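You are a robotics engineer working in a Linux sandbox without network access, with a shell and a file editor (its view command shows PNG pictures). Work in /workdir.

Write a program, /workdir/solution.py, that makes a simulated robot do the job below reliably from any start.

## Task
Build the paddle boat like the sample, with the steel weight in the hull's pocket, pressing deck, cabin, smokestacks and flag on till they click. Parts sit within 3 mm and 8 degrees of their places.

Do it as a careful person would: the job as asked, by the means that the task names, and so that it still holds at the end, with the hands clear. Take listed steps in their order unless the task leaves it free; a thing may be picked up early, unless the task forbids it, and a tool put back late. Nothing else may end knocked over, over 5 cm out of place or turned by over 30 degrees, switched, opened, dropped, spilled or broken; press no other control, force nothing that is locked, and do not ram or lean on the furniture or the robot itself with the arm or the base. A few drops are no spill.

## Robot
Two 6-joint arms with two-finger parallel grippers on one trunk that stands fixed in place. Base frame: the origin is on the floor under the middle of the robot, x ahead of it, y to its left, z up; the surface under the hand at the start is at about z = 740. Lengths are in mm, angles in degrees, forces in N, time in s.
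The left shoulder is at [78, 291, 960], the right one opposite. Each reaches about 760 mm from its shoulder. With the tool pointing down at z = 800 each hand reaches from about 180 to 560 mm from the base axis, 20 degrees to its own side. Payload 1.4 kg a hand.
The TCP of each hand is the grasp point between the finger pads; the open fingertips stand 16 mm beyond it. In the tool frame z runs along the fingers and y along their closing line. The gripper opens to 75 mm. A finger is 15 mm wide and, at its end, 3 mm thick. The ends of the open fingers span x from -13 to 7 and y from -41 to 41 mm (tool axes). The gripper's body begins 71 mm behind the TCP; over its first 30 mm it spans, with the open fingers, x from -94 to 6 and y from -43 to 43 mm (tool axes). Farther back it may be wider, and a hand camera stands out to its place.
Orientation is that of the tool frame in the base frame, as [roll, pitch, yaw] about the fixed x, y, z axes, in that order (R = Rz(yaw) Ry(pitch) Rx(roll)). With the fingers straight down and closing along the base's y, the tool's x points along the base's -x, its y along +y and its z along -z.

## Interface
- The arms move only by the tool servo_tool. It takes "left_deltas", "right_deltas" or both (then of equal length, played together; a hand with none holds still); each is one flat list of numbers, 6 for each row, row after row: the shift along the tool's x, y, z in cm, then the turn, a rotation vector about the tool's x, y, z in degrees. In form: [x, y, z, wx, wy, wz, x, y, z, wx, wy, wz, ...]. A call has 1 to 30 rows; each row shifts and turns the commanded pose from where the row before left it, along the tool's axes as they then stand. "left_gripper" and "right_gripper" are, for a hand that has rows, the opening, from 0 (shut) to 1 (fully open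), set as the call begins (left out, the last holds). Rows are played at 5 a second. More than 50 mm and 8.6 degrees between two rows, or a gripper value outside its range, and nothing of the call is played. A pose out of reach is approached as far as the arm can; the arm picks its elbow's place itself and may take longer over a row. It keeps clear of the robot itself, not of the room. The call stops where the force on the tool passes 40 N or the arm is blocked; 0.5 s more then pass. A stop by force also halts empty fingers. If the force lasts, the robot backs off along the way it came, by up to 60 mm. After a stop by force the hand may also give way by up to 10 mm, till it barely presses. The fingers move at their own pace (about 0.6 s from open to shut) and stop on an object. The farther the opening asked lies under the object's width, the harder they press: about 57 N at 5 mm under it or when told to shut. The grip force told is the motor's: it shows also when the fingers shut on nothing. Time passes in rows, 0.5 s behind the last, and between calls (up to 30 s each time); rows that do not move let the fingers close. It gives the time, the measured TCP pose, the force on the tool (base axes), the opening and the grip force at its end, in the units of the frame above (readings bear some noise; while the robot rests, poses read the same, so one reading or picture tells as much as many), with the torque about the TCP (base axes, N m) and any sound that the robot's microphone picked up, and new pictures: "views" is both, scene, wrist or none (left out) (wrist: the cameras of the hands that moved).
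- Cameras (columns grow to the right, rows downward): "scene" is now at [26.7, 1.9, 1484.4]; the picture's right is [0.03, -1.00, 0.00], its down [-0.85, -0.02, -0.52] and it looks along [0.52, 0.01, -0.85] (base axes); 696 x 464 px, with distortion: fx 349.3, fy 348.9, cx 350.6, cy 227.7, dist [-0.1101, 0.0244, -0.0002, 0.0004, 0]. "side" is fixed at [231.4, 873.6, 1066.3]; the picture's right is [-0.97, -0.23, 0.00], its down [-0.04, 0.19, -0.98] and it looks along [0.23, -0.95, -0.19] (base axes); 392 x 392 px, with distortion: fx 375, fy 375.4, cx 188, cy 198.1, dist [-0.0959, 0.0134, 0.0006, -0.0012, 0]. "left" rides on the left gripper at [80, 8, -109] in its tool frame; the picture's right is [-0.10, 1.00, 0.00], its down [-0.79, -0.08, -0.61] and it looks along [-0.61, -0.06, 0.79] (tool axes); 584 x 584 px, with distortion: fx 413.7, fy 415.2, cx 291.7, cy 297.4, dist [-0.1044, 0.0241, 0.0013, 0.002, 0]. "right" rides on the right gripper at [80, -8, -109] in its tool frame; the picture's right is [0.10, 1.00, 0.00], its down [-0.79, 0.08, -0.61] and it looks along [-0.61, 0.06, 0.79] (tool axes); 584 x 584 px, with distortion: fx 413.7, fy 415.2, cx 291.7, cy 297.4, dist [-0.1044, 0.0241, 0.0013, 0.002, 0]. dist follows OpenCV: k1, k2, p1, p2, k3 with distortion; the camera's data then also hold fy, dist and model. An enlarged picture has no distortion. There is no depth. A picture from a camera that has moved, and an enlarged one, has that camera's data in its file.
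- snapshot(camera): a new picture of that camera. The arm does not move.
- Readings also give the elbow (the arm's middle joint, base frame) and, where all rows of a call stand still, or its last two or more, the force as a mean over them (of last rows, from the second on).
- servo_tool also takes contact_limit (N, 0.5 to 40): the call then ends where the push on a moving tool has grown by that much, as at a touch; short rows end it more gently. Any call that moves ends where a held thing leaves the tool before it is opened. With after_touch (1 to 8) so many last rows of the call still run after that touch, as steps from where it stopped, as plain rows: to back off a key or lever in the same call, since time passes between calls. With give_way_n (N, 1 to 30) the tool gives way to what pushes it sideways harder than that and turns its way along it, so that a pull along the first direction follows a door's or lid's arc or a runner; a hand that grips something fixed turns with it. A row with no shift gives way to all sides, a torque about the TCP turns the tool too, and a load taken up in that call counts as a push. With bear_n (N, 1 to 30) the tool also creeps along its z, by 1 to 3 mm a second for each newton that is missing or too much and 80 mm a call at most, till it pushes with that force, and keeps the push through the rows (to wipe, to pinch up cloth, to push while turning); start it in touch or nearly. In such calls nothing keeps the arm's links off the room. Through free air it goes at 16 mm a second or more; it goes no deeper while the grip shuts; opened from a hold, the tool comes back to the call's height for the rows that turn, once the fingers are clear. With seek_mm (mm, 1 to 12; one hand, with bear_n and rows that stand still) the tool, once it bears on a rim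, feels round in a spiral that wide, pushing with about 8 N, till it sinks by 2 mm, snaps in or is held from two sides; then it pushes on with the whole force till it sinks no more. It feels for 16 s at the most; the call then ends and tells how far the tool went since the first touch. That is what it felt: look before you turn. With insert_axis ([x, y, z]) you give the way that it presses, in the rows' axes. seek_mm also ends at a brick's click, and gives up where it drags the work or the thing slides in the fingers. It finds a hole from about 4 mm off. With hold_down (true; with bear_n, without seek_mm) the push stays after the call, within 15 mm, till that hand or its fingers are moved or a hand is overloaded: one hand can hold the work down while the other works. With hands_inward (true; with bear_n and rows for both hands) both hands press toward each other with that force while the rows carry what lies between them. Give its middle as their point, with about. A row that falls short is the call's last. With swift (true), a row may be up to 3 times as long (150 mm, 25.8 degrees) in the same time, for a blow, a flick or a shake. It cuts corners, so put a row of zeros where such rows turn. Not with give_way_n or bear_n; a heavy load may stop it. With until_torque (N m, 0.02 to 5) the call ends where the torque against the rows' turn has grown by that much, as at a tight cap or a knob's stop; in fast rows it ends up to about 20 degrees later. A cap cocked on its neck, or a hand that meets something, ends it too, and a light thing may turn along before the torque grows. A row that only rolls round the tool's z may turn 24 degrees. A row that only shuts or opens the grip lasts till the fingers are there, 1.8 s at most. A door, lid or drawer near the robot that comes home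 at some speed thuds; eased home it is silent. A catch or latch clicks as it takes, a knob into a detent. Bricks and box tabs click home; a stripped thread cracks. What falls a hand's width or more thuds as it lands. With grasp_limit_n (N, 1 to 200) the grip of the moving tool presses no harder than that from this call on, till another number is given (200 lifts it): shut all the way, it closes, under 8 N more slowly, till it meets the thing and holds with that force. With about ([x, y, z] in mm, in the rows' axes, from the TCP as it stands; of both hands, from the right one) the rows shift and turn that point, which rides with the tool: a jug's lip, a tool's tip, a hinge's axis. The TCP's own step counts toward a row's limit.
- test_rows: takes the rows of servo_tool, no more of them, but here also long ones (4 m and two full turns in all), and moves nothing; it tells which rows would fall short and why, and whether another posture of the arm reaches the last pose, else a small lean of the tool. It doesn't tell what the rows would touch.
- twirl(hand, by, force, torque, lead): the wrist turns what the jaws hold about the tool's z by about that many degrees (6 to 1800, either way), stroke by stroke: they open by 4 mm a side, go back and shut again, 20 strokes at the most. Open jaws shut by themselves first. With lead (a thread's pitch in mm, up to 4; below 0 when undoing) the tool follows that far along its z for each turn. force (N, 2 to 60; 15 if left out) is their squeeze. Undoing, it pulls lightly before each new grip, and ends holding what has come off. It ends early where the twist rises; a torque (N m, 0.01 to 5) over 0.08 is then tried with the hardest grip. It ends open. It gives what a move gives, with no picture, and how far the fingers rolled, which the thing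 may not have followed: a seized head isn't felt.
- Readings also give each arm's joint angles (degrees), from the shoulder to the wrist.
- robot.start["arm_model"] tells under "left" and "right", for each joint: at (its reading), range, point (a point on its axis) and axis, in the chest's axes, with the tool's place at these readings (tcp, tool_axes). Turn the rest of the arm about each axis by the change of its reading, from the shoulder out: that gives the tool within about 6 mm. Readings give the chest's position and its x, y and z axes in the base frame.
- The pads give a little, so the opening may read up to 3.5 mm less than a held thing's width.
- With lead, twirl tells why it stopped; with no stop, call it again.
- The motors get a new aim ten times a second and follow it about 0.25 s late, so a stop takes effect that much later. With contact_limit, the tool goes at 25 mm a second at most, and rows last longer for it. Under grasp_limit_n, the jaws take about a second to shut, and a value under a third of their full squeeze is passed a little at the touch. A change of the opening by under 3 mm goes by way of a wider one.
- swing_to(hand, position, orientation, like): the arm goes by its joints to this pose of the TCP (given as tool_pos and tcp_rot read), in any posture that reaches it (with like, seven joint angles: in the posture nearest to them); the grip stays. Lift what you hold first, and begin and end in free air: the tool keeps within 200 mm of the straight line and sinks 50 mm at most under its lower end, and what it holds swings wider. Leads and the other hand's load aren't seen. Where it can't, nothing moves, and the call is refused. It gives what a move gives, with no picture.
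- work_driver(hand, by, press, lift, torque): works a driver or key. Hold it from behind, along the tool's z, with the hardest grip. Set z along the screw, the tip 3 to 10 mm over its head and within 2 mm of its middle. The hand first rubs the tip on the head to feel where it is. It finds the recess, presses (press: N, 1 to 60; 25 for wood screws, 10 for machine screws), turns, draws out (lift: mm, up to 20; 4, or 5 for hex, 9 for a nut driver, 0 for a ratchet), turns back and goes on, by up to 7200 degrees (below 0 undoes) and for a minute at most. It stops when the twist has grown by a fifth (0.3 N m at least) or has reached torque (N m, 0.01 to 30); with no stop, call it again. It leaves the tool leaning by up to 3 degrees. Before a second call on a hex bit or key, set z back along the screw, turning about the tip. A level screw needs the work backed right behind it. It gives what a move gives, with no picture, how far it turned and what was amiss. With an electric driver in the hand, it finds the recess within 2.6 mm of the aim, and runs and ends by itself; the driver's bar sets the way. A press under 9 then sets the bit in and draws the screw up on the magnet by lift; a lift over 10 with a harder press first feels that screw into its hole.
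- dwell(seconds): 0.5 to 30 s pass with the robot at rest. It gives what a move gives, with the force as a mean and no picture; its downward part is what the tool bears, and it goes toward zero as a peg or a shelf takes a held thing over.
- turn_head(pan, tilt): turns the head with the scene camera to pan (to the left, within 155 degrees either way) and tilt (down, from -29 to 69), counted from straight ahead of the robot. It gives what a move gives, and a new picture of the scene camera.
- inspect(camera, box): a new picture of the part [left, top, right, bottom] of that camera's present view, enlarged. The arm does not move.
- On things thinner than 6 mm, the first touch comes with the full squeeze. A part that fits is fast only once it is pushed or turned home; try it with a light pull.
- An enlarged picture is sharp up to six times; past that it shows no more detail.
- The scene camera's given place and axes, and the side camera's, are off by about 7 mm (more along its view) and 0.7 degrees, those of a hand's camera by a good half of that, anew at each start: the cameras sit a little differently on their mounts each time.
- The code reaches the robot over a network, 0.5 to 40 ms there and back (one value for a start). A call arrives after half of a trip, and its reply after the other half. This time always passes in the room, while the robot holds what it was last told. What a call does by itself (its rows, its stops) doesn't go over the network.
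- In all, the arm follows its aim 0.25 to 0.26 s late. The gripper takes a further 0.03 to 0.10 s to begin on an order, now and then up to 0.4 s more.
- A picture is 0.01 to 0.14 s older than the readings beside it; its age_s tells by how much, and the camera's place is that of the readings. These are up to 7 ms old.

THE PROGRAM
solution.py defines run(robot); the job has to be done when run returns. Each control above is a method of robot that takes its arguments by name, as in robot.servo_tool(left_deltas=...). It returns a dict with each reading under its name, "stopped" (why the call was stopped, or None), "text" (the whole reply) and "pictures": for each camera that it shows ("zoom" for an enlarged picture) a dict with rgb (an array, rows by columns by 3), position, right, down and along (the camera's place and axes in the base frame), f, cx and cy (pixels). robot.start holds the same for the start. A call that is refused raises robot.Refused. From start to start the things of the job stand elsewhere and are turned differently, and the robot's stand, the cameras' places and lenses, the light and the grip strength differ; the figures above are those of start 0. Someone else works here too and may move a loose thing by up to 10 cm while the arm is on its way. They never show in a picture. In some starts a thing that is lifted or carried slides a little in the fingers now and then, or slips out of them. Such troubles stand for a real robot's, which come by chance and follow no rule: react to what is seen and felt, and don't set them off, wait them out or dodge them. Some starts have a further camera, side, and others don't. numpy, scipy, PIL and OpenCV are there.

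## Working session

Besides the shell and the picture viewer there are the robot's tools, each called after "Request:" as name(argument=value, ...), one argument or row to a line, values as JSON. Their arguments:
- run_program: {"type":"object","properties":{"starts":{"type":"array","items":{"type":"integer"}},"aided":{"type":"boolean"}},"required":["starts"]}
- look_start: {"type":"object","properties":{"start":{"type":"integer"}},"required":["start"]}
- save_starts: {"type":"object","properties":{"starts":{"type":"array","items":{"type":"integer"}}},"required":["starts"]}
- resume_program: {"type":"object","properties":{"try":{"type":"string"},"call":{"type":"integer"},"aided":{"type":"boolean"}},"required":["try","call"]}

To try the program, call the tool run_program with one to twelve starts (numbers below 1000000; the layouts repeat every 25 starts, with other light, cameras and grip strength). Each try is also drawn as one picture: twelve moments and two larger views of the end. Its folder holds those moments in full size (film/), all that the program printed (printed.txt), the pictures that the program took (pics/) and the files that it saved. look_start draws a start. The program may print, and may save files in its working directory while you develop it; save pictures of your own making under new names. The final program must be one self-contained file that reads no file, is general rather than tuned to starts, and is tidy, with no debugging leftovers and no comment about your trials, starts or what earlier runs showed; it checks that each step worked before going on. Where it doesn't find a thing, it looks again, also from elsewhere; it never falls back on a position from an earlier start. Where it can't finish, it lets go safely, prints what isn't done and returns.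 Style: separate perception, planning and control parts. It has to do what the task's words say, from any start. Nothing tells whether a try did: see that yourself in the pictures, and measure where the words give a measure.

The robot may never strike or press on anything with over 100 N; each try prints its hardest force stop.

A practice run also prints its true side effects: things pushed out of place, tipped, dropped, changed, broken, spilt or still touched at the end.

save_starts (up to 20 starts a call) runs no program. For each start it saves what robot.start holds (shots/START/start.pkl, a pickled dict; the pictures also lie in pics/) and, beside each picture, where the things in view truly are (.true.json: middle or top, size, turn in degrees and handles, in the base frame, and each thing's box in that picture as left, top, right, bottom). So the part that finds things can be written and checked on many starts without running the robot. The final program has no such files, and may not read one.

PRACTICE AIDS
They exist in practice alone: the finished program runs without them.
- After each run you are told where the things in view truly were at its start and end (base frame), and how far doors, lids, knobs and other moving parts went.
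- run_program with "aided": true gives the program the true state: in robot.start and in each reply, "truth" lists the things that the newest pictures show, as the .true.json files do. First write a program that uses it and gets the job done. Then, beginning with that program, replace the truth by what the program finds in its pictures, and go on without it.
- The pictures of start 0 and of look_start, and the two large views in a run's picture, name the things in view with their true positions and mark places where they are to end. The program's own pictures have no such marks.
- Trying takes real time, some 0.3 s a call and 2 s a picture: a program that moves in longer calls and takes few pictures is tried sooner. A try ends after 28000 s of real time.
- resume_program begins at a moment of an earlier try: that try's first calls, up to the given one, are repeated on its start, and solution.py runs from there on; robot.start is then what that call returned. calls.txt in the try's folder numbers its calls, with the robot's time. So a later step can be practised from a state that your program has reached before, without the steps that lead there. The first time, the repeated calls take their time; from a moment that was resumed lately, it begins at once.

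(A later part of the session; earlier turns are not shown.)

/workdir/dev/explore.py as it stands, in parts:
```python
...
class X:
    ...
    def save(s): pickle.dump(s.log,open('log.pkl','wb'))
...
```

Request:
run_program(
  starts=[398,399,400,401,402,403,404,405,406,407,408,409],
)

```text
start 398: the program ran to its end; ended at 635 s after 459 calls; force stops 0; side effects: none; picture: runs/067_start398/film.png
truly, at the start (base frame, mm): steel weight middle [433.0, 204.0, 757.0], turned -135.0 degrees; paddle wheel axle middle [535.0, 376.0, 770.0], turned -10.0 degrees; orange life ring middle [392.0, 25.0, 757.0], turned 98.0 degrees; white deck middle [603.0, 67.0, 762.0], turned 57.0 degrees; yellow cabin middle [609.0, 311.0, 764.0], turned 159.0 degrees; red smokestack middle [358.0, 128.0, 765.0], turned -35.0 degrees; red smokestack middle [397.0, -84.0, 765.0], turned 110.0 degrees; green flag middle [324.0, -187.0, 763.0], turned 141.0 degrees; red pennant middle [370.0, 495.0, 782.0], turned -90.0 degrees; red pennant middle [370.0, 558.0, 782.0], turned -90.0 degrees; purple pail middle [372.0, 632.0, 766.0], turned -90.0 degrees; boat work board middle [467.0, 50.0, 750.0], turned -90.0 degrees; blue hull middle [475.0, 56.0, 766.0], turned -90.0 degrees; yellow hopper middle [440.0, 498.0, 773.0], turned -90.0 degrees; green sieve middle [432.0, 593.0, 760.0], turned -90.0 degrees; sample boat middle [545.0, -193.0, 793.0], turned -90.0 degrees
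truly, at the end (base frame, mm): steel weight middle [475.0, 77.0, 761.0], turned 90.0 degrees; paddle wheel axle middle [476.0, 76.0, 772.0], turned -90.0 degrees; orange life ring middle [477.0, 116.0, 788.0], turned 55.0 degrees; white deck middle [475.0, 57.0, 788.0], turned -90.0 degrees; yellow cabin middle [475.0, 64.0, 799.0], turned 90.0 degrees; red smokestack middle [475.0, 79.0, 821.0], turned -34.0 degrees; red smokestack middle [475.0, 49.0, 821.0], turned 96.0 degrees; green flag middle [476.0, 5.0, 807.0], turned -90.0 degrees
Setback: the steel weight is not where it was.
The boat is built.

start 399: the program ran to its end; ended at 390 s after 265 calls; force stops 0; side effects: none; picture: runs/067_start399/film.png
truly, at the start (base frame, mm): steel weight middle [626.0, 250.0, 757.0], turned 160.0 degrees; paddle wheel axle middle [484.0, 268.0, 770.0], turned -98.0 degrees; orange life ring middle [382.0, -166.0, 752.0], turned -154.0 degrees; white deck middle [642.0, 132.0, 764.0], turned 109.0 degrees; yellow cabin middle [615.0, 332.0, 768.0], turned 57.0 degrees; red smokestack middle [455.0, 116.0, 765.0], turned -4.0 degrees; red smokestack middle [406.0, -227.0, 765.0], turned -37.0 degrees; green flag middle [437.0, -134.0, 775.0], turned -67.0 degrees; red pennant middle [420.0, 495.0, 782.0], turned -90.0 degrees; red pennant middle [420.0, 558.0, 782.0], turned -90.0 degrees; yellow hopper middle [490.0, 498.0, 773.0], turned -90.0 degrees; purple pail middle [422.0, 632.0, 766.0], turned -90.0 degrees; green sieve middle [482.0, 593.0, 760.0], turned -90.0 degrees; white catch pan middle [430.0, 705.0, 760.0], turned -2.0 degrees; sample mill middle [593.0, 539.0, 878.0], turned -90.0 degrees; boat work board middle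 [518.0, 50.0, 750.0], turned -90.0 degrees
truly, at the end (base frame, mm): steel weight middle [524.0, 74.0, 761.0], turned 90.0 degrees; paddle wheel axle middle [526.0, 75.0, 772.0], turned -91.0 degrees; orange life ring middle [525.0, 116.0, 788.0], turned -36.0 degrees; white deck middle [525.0, 56.0, 788.0], turned -90.0 degrees; yellow cabin middle [525.0, 63.0, 799.0], turned 90.0 degrees; red smokestack middle [525.0, 78.0, 821.0], turned -3.0 degrees; red smokestack middle [525.0, 48.0, 821.0], turned 12.0 degrees; green flag middle [525.0, 4.0, 807.0], turned -90.0 degrees
The boat is built.

start 400: the program ran to its end; ended at 315 s after 225 calls; force stops 0; side effects: none; picture: runs/067_start400/film.png
truly, at the start (base frame, mm): steel weight middle [358.0, 34.0, 757.0], turned -34.0 degrees; paddle wheel axle middle [408.0, 253.0, 770.0], turned 130.0 degrees; orange life ring middle [375.0, 105.0, 757.0], turned -118.0 degrees; white deck middle [591.0, 246.0, 764.0], turned -102.0 degrees; yellow cabin middle [465.0, 232.0, 768.0], turned -85.0 degrees; red smokestack middle [342.0, -89.0, 765.0], turned 144.0 degrees; red smokestack middle [466.0, -278.0, 765.0], turned -60.0 degrees; green flag middle [392.0, -266.0, 775.0], turned 78.0 degrees; blue hull middle [475.0, 56.0, 766.0], turned -90.0 degrees; boat work board middle [468.0, 50.0, 750.0], turned -90.0 degrees; sample boat middle [545.0, -193.0, 793.0], turned -90.0 degrees; red pennant middle [370.0, 495.0, 782.0], turned -90.0 degrees; yellow hopper middle [440.0, 498.0, 773.0], turned -90.0 degrees; sample mill middle [543.0, 539.0, 878.0], turned -90.0 degrees; red pennant middle [370.0, 558.0, 782.0], turned -90.0 degrees; green sieve middle [432.0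, 593.0, 760.0], turned -90.0 degrees
truly, at the end (base frame, mm): steel weight middle [474.0, 74.0, 761.0], turned -91.0 degrees; paddle wheel axle middle [474.0, 74.0, 772.0], turned 89.0 degrees; orange life ring middle [475.0, 115.0, 788.0], turned -164.0 degrees; white deck middle [475.0, 56.0, 788.0], turned -91.0 degrees; yellow cabin middle [475.0, 63.0, 799.0], turned -91.0 degrees; red smokestack middle [475.0, 78.0, 821.0], turned 171.0 degrees; red smokestack middle [474.0, 48.0, 821.0], turned 5.0 degrees; green flag middle [474.0, 4.0, 807.0], turned -90.0 degrees; red pennant middle [370.0, 495.0, 782.0], turned -90.0 degrees
The boat is built.

start 401: the program ran to its end; ended at 388 s after 274 calls; force stops 0; side effects: none; picture: runs/067_start401/film.png
truly, at the start (base frame, mm): steel weight middle [377.0, 96.0, 753.0], turned 144.0 degrees; paddle wheel axle middle [674.0, -35.0, 758.0], turned -7.0 degrees; orange life ring middle [459.0, -395.0, 757.0], turned 172.0 degrees; white deck middle [595.0, 136.0, 764.0], turned -93.0 degrees; yellow cabin middle [669.0, 171.0, 756.0], turned -80.0 degrees; red smokestack middle [419.0, -117.0, 765.0], turned 36.0 degrees; red smokestack middle [422.0, -294.0, 765.0], turned -95.0 degrees; green flag middle [365.0, -217.0, 763.0], turned -41.0 degrees; red pennant middle [420.0, 408.0, 782.0], turned -90.0 degrees; red pennant middle [420.0, 345.0, 782.0], turned -90.0 degrees; purple pail middle [422.0, 482.0, 766.0], turned -90.0 degrees; yellow hopper middle [490.0, 348.0, 773.0], turned -90.0 degrees; green sieve middle [482.0, 443.0, 760.0], turned -90.0 degrees; white catch pan middle [430.0, 555.0, 760.0], turned -2.0 degrees; boat work board middle [518.0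, -100.0, 750.0], turned -90.0 degrees; blue hull middle [525.0, -94.0, 766.0], turned -90.0 degrees
truly, at the end (base frame, mm): steel weight middle [524.0, -73.0, 761.0], turned 90.0 degrees; paddle wheel axle middle [524.0, -74.0, 772.0], turned -90.0 degrees; orange life ring middle [524.0, -34.0, 788.0], turned -109.0 degrees; white deck middle [524.0, -93.0, 788.0], turned -90.0 degrees; yellow cabin middle [524.0, -86.0, 799.0], turned -90.0 degrees; red smokestack middle [524.0, -71.0, 821.0], turned 34.0 degrees; red smokestack middle [524.0, -101.0, 821.0], turned -39.0 degrees; green flag middle [524.0, -145.0, 807.0], turned -89.0 degrees; red pennant middle [420.0, 345.0, 782.0], turned -90.0 degrees; red pennant middle [420.0, 408.0, 782.0], turned -90.0 degrees; yellow hopper middle [490.0, 348.0, 773.0], turned -90.0 degrees
The boat is built.

start 402: the program ran to its end; ended at 567 s after 379 calls; force stops 0; side effects: none; picture: runs/067_start402/film.png
truly, at the start (base frame, mm): steel weight middle [600.0, -260.0, 753.0], turned 109.0 degrees; paddle wheel axle middle [568.0, 59.0, 765.0], turned -157.0 degrees; orange life ring middle [282.0, -250.0, 757.0], turned 170.0 degrees; white deck middle [599.0, -168.0, 764.0], turned -41.0 degrees; yellow cabin middle [475.0, -351.0, 768.0], turned 30.0 degrees; red smokestack middle [353.0, -228.0, 765.0], turned 155.0 degrees; red smokestack middle [181.0, -471.0, 765.0], turned 65.0 degrees; green flag middle [409.0, -367.0, 775.0], turned 149.0 degrees; sample boat middle [284.0, -487.0, 793.0], turned -135.0 degrees; blue hull middle [411.0, -260.0, 766.0], turned -135.0 degrees; boat work board middle [401.0, -260.0, 750.0], turned -135.0 degrees
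truly, at the end (base frame, mm): steel weight middle [424.0, -247.0, 761.0], turned -135.0 degrees; paddle wheel axle middle [423.0, -247.0, 772.0], turned -135.0 degrees; orange life ring middle [453.0, -220.0, 788.0], turned 157.0 degrees; white deck middle [411.0, -261.0, 788.0], turned -136.0 degrees; yellow cabin middle [416.0, -256.0, 799.0], turned 44.0 degrees; red smokestack middle [427.0, -246.0, 821.0], turned 110.0 degrees; red smokestack middle [405.0, -267.0, 821.0], turned 124.0 degrees; green flag middle [374.0, -297.0, 807.0], turned -135.0 degrees; sample boat middle [284.0, -487.0, 793.0], turned -135.0 degrees; blue hull middle [411.0, -261.0, 766.0], turned -135.0 degrees
Setback: the steel weight lies otherwise than planned.
Setback: the steel weight does not go in.
The boat is built.

start 403: the program ran to its end; ended at 393 s after 282 calls; force stops 0; side effects: none; picture: runs/067_start403/film.png
truly, at the start (base frame, mm): steel weight middle [354.0, -148.0, 757.0], turned 38.0 degrees; paddle wheel axle middle [449.0, 219.0, 770.0], turned 89.0 degrees; orange life ring middle [321.0, -305.0, 745.0], turned -32.0 degrees; white deck middle [603.0, 6.0, 762.0], turned 77.0 degrees; yellow cabin middle [349.0, 226.0, 768.0], turned 169.0 degrees; red smokestack middle [473.0, 27.0, 765.0], turned 60.0 degrees; red smokestack middle [422.0, -450.0, 765.0], turned -42.0 degrees; green flag middle [389.0, -238.0, 775.0], turned -7.0 degrees; red pennant middle [370.0, 345.0, 782.0], turned -90.0 degrees; red pennant middle [370.0, 408.0, 782.0], turned -90.0 degrees; yellow hopper middle [440.0, 348.0, 773.0], turned -90.0 degrees; purple pail middle [372.0, 482.0, 766.0], turned -90.0 degrees; green sieve middle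 [432.0, 443.0, 760.0], turned -90.0 degrees; sample mill middle [543.0, 389.0, 878.0], turned -90.0 degrees; sample boat middle [545.0, -343.0, 793.0], turned -90.0 degrees; white catch pan middle [380.0, 555.0, 760.0], turned -2.0 degrees
truly, at the end (base frame, mm): steel weight middle [474.0, -74.0, 761.0], turned 89.0 degrees; paddle wheel axle middle [475.0, -74.0, 772.0], turned 90.0 degrees; orange life ring middle [475.0, -35.0, 788.0], turned -100.0 degrees; white deck middle [474.0, -93.0, 788.0], turned -90.0 degrees; yellow cabin middle [474.0, -86.0, 799.0], turned 90.0 degrees; red smokestack middle [474.0, -71.0, 821.0], turned 44.0 degrees; red smokestack middle [474.0, -101.0, 821.0], turned 32.0 degrees; green flag middle [475.0, -145.0, 807.0], turned -89.0 degrees; red pennant middle [370.0, 345.0, 782.0], turned -90.0 degrees; sample mill middle [543.0, 389.0, 878.0], turned -90.0 degrees; red pennant middle [370.0, 408.0, 782.0], turned -90.0 degrees; yellow hopper middle [440.0, 348.0, 773.0], turned -90.0 degrees; purple pail middle [372.0, 482.0, 766.0], turned -90.0 degrees; green sieve middle [432.0, 443.0, 760.0], turned -90.0 degrees
The boat is built.

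start 404: the program ran to its end; ended at 466 s after 313 calls; force stops 0; side effects: none; picture: runs/067_start404/film.png
truly, at the start (base frame, mm): steel weight middle [464.0, 35.0, 757.0], turned -87.0 degrees; paddle wheel axle middle [481.0, 318.0, 770.0], turned -140.0 degrees; orange life ring middle [648.0, 38.0, 757.0], turned -43.0 degrees; white deck middle [678.0, 233.0, 764.0], turned 105.0 degrees; yellow cabin middle [451.0, 214.0, 768.0], turned 41.0 degrees; red smokestack middle [448.0, -216.0, 765.0], turned 132.0 degrees; red smokestack middle [514.0, -267.0, 765.0], turned -155.0 degrees; green flag middle [496.0, -204.0, 775.0], turned -48.0 degrees; blue hull middle [575.0, 56.0, 766.0], turned -90.0 degrees; boat work board middle [568.0, 50.0, 750.0], turned -90.0 degrees; sample boat middle [645.0, -193.0, 793.0], turned -90.0 degrees; red pennant middle [470.0, 495.0, 782.0], turned -90.0 degrees
truly, at the end (base frame, mm): steel weight middle [575.0, 77.0, 761.0], turned -90.0 degrees; paddle wheel axle middle [576.0, 76.0, 772.0], turned -90.0 degrees; orange life ring middle [576.0, 116.0, 788.0], turned -60.0 degrees; white deck middle [575.0, 57.0, 788.0], turned -90.0 degrees; yellow cabin middle [575.0, 64.0, 799.0], turned 90.0 degrees; red smokestack middle [576.0, 79.0, 821.0], turned 158.0 degrees; red smokestack middle [575.0, 49.0, 821.0], turned -122.0 degrees; green flag middle [575.0, 5.0, 807.0], turned -89.0 degrees
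The boat is built.

start 405: the program ran to its end; ended at 376 s after 251 calls; force stops 0; side effects: none; picture: runs/067_start405/film.png
truly, at the start (base frame, mm): steel weight middle [383.0, 78.0, 757.0], turned -111.0 degrees; paddle wheel axle middle [455.0, 319.0, 769.0], turned -118.0 degrees; orange life ring middle [344.0, -87.0, 757.0], turned 146.0 degrees; white deck middle [551.0, 151.0, 764.0], turned 108.0 degrees; yellow cabin middle [571.0, -1.0, 768.0], turned -4.0 degrees; red smokestack middle [373.0, 17.0, 765.0], turned 120.0 degrees; red smokestack middle [456.0, -311.0, 765.0], turned 64.0 degrees; green flag middle [334.0, -210.0, 775.0], turned -174.0 degrees; blue hull middle [475.0, -44.0, 766.0], turned -90.0 degrees; boat work board middle [468.0, -50.0, 750.0], turned -90.0 degrees; red pennant middle [370.0, 395.0, 782.0], turned -90.0 degrees; sample boat middle [545.0, -293.0, 793.0], turned -90.0 degrees; yellow hopper middle [440.0, 398.0, 773.0], turned -90.0 degrees; red pennant middle [370.0, 458.0, 782.0], turned -90.0 degrees; sample mill middle [543.0, 439.0, 878.0], turned -90.0 degrees
truly, at the end (base frame, mm): steel weight middle [474.0, -24.0, 761.0], turned -90.0 degrees; paddle wheel axle middle [473.0, -24.0, 772.0], turned -92.0 degrees; orange life ring middle [475.0, 16.0, 788.0], turned 158.0 degrees; white deck middle [474.0, -43.0, 788.0], turned -90.0 degrees; yellow cabin middle [474.0, -36.0, 799.0], turned -90.0 degrees; red smokestack middle [474.0, -21.0, 821.0], turned 107.0 degrees; red smokestack middle [474.0, -51.0, 821.0], turned 124.0 degrees; green flag middle [474.0, -95.0, 807.0], turned -90.0 degrees; red pennant middle [370.0, 395.0, 782.0], turned -90.0 degrees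; yellow hopper middle [440.0, 398.0, 773.0], turned -90.0 degrees; sample mill middle [543.0, 439.0, 878.0], turned -90.0 degrees; red pennant middle [370.0, 458.0, 782.0], turned -90.0 degrees
The boat is built.

start 406: the program ran to its end; ended at 351 s after 247 calls; force stops 0; side effects: none; picture: runs/067_start406/film.png
truly, at the start (base frame, mm): steel weight middle [384.0, 196.0, 757.0], turned -21.0 degrees; paddle wheel axle middle [309.0, 313.0, 770.0], turned -17.0 degrees; orange life ring middle [335.0, -225.0, 757.0], turned 157.0 degrees; white deck middle [495.0, 236.0, 764.0], turned -93.0 degrees; yellow cabin middle [506.0, 55.0, 768.0], turned 102.0 degrees; red smokestack middle [505.0, 129.0, 765.0], turned 134.0 degrees; red smokestack middle [265.0, 162.0, 753.0], turned 35.0 degrees; green flag middle [321.0, -337.0, 775.0], turned -147.0 degrees; blue hull middle [425.0, 6.0, 766.0], turned -90.0 degrees; boat work board middle [418.0, 0.0, 750.0], turned -90.0 degrees; sample boat middle [495.0, -243.0, 793.0], turned -90.0 degrees; red pennant middle [320.0, 445.0, 782.0], turned -90.0 degrees; yellow hopper middle [390.0, 448.0, 773.0], turned -90.0 degrees; red pennant middle [320.0, 508.0, 782.0], turned -90.0 degrees; sample mill middle [493.0, 489.0, 878.0], turned -90.0 degrees
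truly, at the end (base frame, mm): steel weight middle [425.0, 24.0, 761.0], turned -91.0 degrees; paddle wheel axle middle [425.0, 26.0, 772.0], turned -91.0 degrees; orange life ring middle [425.0, 64.0, 788.0], turned -161.0 degrees; white deck middle [425.0, 6.0, 788.0], turned -90.0 degrees; yellow cabin middle [425.0, 13.0, 799.0], turned 89.0 degrees; red smokestack middle [425.0, 28.0, 821.0], turned 131.0 degrees; red smokestack middle [425.0, -2.0, 821.0], turned 20.0 degrees; green flag middle [424.0, -46.0, 807.0], turned -91.0 degrees; sample mill middle [493.0, 489.0, 878.0], turned -90.0 degrees; red pennant middle [320.0, 445.0, 782.0], turned -90.0 degrees; yellow hopper middle [390.0, 448.0, 773.0], turned -90.0 degrees; sample boat middle [495.0, -243.0, 793.0], turned -90.0 degrees
Setback: the deck is not where it was.
The boat is built.

start 407: the program ran to its end; ended at 377 s after 262 calls; force stops 0; side effects: none; picture: runs/067_start407/film.png
truly, at the start (base frame, mm): steel weight middle [364.0, -68.0, 745.0], turned -71.0 degrees; paddle wheel axle middle [482.0, 217.0, 771.0], turned 47.0 degrees; orange life ring middle [435.0, -164.0, 757.0], turned 68.0 degrees; white deck middle [595.0, 136.0, 764.0], turned -93.0 degrees; yellow cabin middle [503.0, 51.0, 768.0], turned -49.0 degrees; red smokestack middle [413.0, -359.0, 765.0], turned -163.0 degrees; red smokestack middle [431.0, 42.0, 765.0], turned -122.0 degrees; green flag middle [396.0, -245.0, 775.0], turned 103.0 degrees; red pennant middle [420.0, 408.0, 782.0], turned -90.0 degrees; purple pail middle [422.0, 482.0, 766.0], turned -90.0 degrees; red pennant middle [420.0, 345.0, 782.0], turned -90.0 degrees; blue hull middle [525.0, -94.0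, 766.0], turned -90.0 degrees; boat work board middle [518.0, -100.0, 750.0], turned -90.0 degrees; white catch pan middle [430.0, 555.0, 760.0], turned -2.0 degrees; green sieve middle [482.0, 443.0, 760.0], turned -90.0 degrees; yellow hopper middle [490.0, 348.0, 773.0], turned -90.0 degrees
truly, at the end (base frame, mm): steel weight middle [524.0, -76.0, 761.0], turned 90.0 degrees; paddle wheel axle middle [524.0, -75.0, 772.0], turned 90.0 degrees; orange life ring middle [523.0, -36.0, 788.0], turned 87.0 degrees; white deck middle [524.0, -94.0, 788.0], turned -90.0 degrees; yellow cabin middle [524.0, -87.0, 799.0], turned -90.0 degrees; red smokestack middle [524.0, -102.0, 821.0], turned -85.0 degrees; red smokestack middle [524.0, -72.0, 821.0], turned -139.0 degrees; green flag middle [524.0, -146.0, 807.0], turned -90.0 degrees; red pennant middle [420.0, 345.0, 782.0], turned -90.0 degrees; red pennant middle [420.0, 408.0, 782.0], turned -90.0 degrees; yellow hopper middle [490.0, 348.0, 773.0], turned -90.0 degrees
The boat is built.

start 408: the program ran to its end; ended at 344 s after 250 calls; force stops 0; side effects: none; picture: runs/067_start408/film.png
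truly, at the start (base frame, mm): steel weight middle [460.0, 27.0, 757.0], turned -175.0 degrees; paddle wheel axle middle [421.0, 378.0, 770.0], turned -69.0 degrees; orange life ring middle [610.0, 56.0, 757.0], turned 174.0 degrees; white deck middle [457.0, 247.0, 764.0], turned -116.0 degrees; yellow cabin middle [598.0, 153.0, 768.0], turned 80.0 degrees; red smokestack middle [510.0, -206.0, 765.0], turned -130.0 degrees; red smokestack middle [473.0, -52.0, 765.0], turned -45.0 degrees; green flag middle [432.0, -281.0, 775.0], turned -167.0 degrees; blue hull middle [525.0, 56.0, 766.0], turned -90.0 degrees; boat work board middle [518.0, 50.0, 750.0], turned -90.0 degrees; red pennant middle [420.0, 495.0, 782.0], turned -90.0 degrees; yellow hopper middle [490.0, 498.0, 773.0], turned -90.0 degrees; red pennant middle [420.0, 558.0, 782.0], turned -90.0 degrees; sample boat middle [595.0, -193.0, 793.0], turned -90.0 degrees; sample mill middle [593.0, 539.0, 878.0], turned -90.0 degrees
truly, at the end (base frame, mm): steel weight middle [524.0, 76.0, 761.0], turned 90.0 degrees; paddle wheel axle middle [525.0, 76.0, 772.0], turned -90.0 degrees; orange life ring middle [525.0, 115.0, 788.0], turned 172.0 degrees; white deck middle [525.0, 57.0, 788.0], turned -90.0 degrees; yellow cabin middle [525.0, 64.0, 799.0], turned 90.0 degrees; red smokestack middle [525.0, 49.0, 821.0], turned -86.0 degrees; red smokestack middle [525.0, 79.0, 821.0], turned -42.0 degrees; green flag middle [525.0, 5.0, 807.0], turned -88.0 degrees
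Setback: the deck is not where it was.
The boat is built.

start 409: the program ran to its end; ended at 389 s after 273 calls; force stops 0; side effects: none; picture: runs/067_start409/film.png
truly, at the start (base frame, mm): steel weight middle [594.0, -15.0, 757.0], turned -51.0 degrees; paddle wheel axle middle [511.0, 351.0, 770.0], turned 87.0 degrees; orange life ring middle [353.0, -262.0, 757.0], turned 28.0 degrees; white deck middle [577.0, 227.0, 764.0], turned -118.0 degrees; yellow cabin middle [371.0, 343.0, 768.0], turned 76.0 degrees; red smokestack middle [458.0, 201.0, 765.0], turned -56.0 degrees; red smokestack middle [353.0, 35.0, 765.0], turned 66.0 degrees; green flag middle [439.0, -220.0, 775.0], turned -7.0 degrees; blue hull middle [475.0, 6.0, 766.0], turned -90.0 degrees; boat work board middle [468.0, 0.0, 750.0], turned -90.0 degrees; sample boat middle [545.0, -243.0, 793.0], turned -90.0 degrees; red pennant middle [370.0, 445.0, 782.0], turned -90.0 degrees; yellow hopper middle [440.0, 448.0, 773.0], turned -90.0 degrees; red pennant middle [370.0, 508.0, 782.0], turned -90.0 degrees; sample mill middle [543.0, 489.0, 878.0], turned -90.0 degrees
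truly, at the end (base frame, mm): steel weight middle [474.0, 27.0, 761.0], turned -90.0 degrees; paddle wheel axle middle [475.0, 25.0, 772.0], turned 90.0 degrees; orange life ring middle [475.0, 66.0, 788.0], turned 95.0 degrees; white deck middle [475.0, 7.0, 788.0], turned -90.0 degrees; yellow cabin middle [475.0, 14.0, 799.0], turned -90.0 degrees; red smokestack middle [475.0, -1.0, 821.0], turned -98.0 degrees; red smokestack middle [475.0, 29.0, 821.0], turned 78.0 degrees; green flag middle [475.0, -45.0, 807.0], turned -89.0 degrees; red pennant middle [370.0, 445.0, 782.0], turned -90.0 degrees; yellow hopper middle [440.0, 448.0, 773.0], turned -90.0 degrees
Setback: the life ring is not where it was.
The boat is built.
```

```bash
cd /workdir; cmp solution.py final.py && echo same; head -30 solution.py; grep -n -i -E "open\(|pickle|truth\b|debug|log\(|log_|dump|# dev|start [0-9]|trial|TODO|time\.sleep" solution.py | head; grep -n "print(" solution.py; grep -n "^# ----" solution.py; awk 'length>150' solution.py | wc -l; ls runs/067_start402/pics | tail -14
python - <<'E'
from PIL import Image
import glob
fs=sorted(glob.glob('/workdir/runs/067_start402/pics/*_zoom.png'))[-7:]
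ims=[Image.open(f).convert('RGB') for f in fs]
print([i.size for i in ims])
W=Image.new('RGB',(4*400,2*400))
for k,i in enumerate(ims):
    i.thumbnail((400,400)); W.paste(i,((k%4)*400,(k//4)*400))
W.save('/workdir/v/end402.png')
E
```

```text
same
"""Builds the paddle boat.

The head camera finds the hull and the loose parts by fitting shape models to its picture. The hands' cameras then tell
where the soft arms truly are. Each part is grasped, lined up over its fit by sight, lowered, pressed till it clicks if
it is one that does, and checked once it has been let go. Lengths are in mm, angles in degrees and forces in N.
"""
import re
from contextlib import suppress
from copy import copy
from dataclasses import dataclass
from functools import cached_property, lru_cache, partial
from itertools import product

import cv2
import numpy as np
from scipy.spatial import ConvexHull


# ---- Geometry --------------------------------------------------------------------------------------------------------

def rotvec(v):
    """Rotation matrix of a rotation vector in radians."""
    return cv2.Rodrigues(np.asarray(v, float))[0]


def logrot(R):
    """Rotation vector (radians) of a rotation matrix."""
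    w = np.array([R[2, 1] - R[1, 2], R[0, 2] - R[2, 0], R[1, 0] - R[0, 1]]) / 2
    s, c = np.linalg.norm(w), (np.trace(R) - 1) / 2
    if s > 1e-6:
1303:        shades = np.log(top + 20)
1563:        """Takes a fitted camera as the truth of where the hand is."""
1658:        """Takes a sighting as the truth about a part and the hand, if it is good enough."""
2789:                print(f"The {kind.name} is nowhere to be seen.")
2833:                print(f"Setback: {setback}.")
2852:            print("There was a pop, but no part clicks when it is pressed again.")
2883:        print(f"Stopped: {trouble}.")
2886:    print("Not done: " + ", ".join(kind.name for kind, _ in steps) + "." if steps else "The boat is built.")
19:# ---- Geometry --------------------------------------------------------------------------------------------------------
99:# ---- The arms' kinematics --------------------------------------------------------------------------------------------
268:# ---- Models of the things --------------------------------------------------------------------------------------------
710:# ---- Perception ------------------------------------------------------------------------------------------------------
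1684:# ---- Planning --------------------------------------------------------------------------------------------------------
2186:# ---- Control ---------------------------------------------------------------------------------------------------------
2441:# ---- The job ---------------------------------------------------------------------------------------------------------
0
413_scene.json
413_scene.png
414_zoom.json
414_zoom.png
415_zoom.json
415_zoom.png
416_zoom.json
416_zoom.png
417_zoom.json
417_zoom.png
418_zoom.json
418_zoom.png
419_zoom.json
419_zoom.png
[(584, 584), (696, 460), (696, 460), (696, 460), (696, 460), (696, 460), (696, 460)]
```

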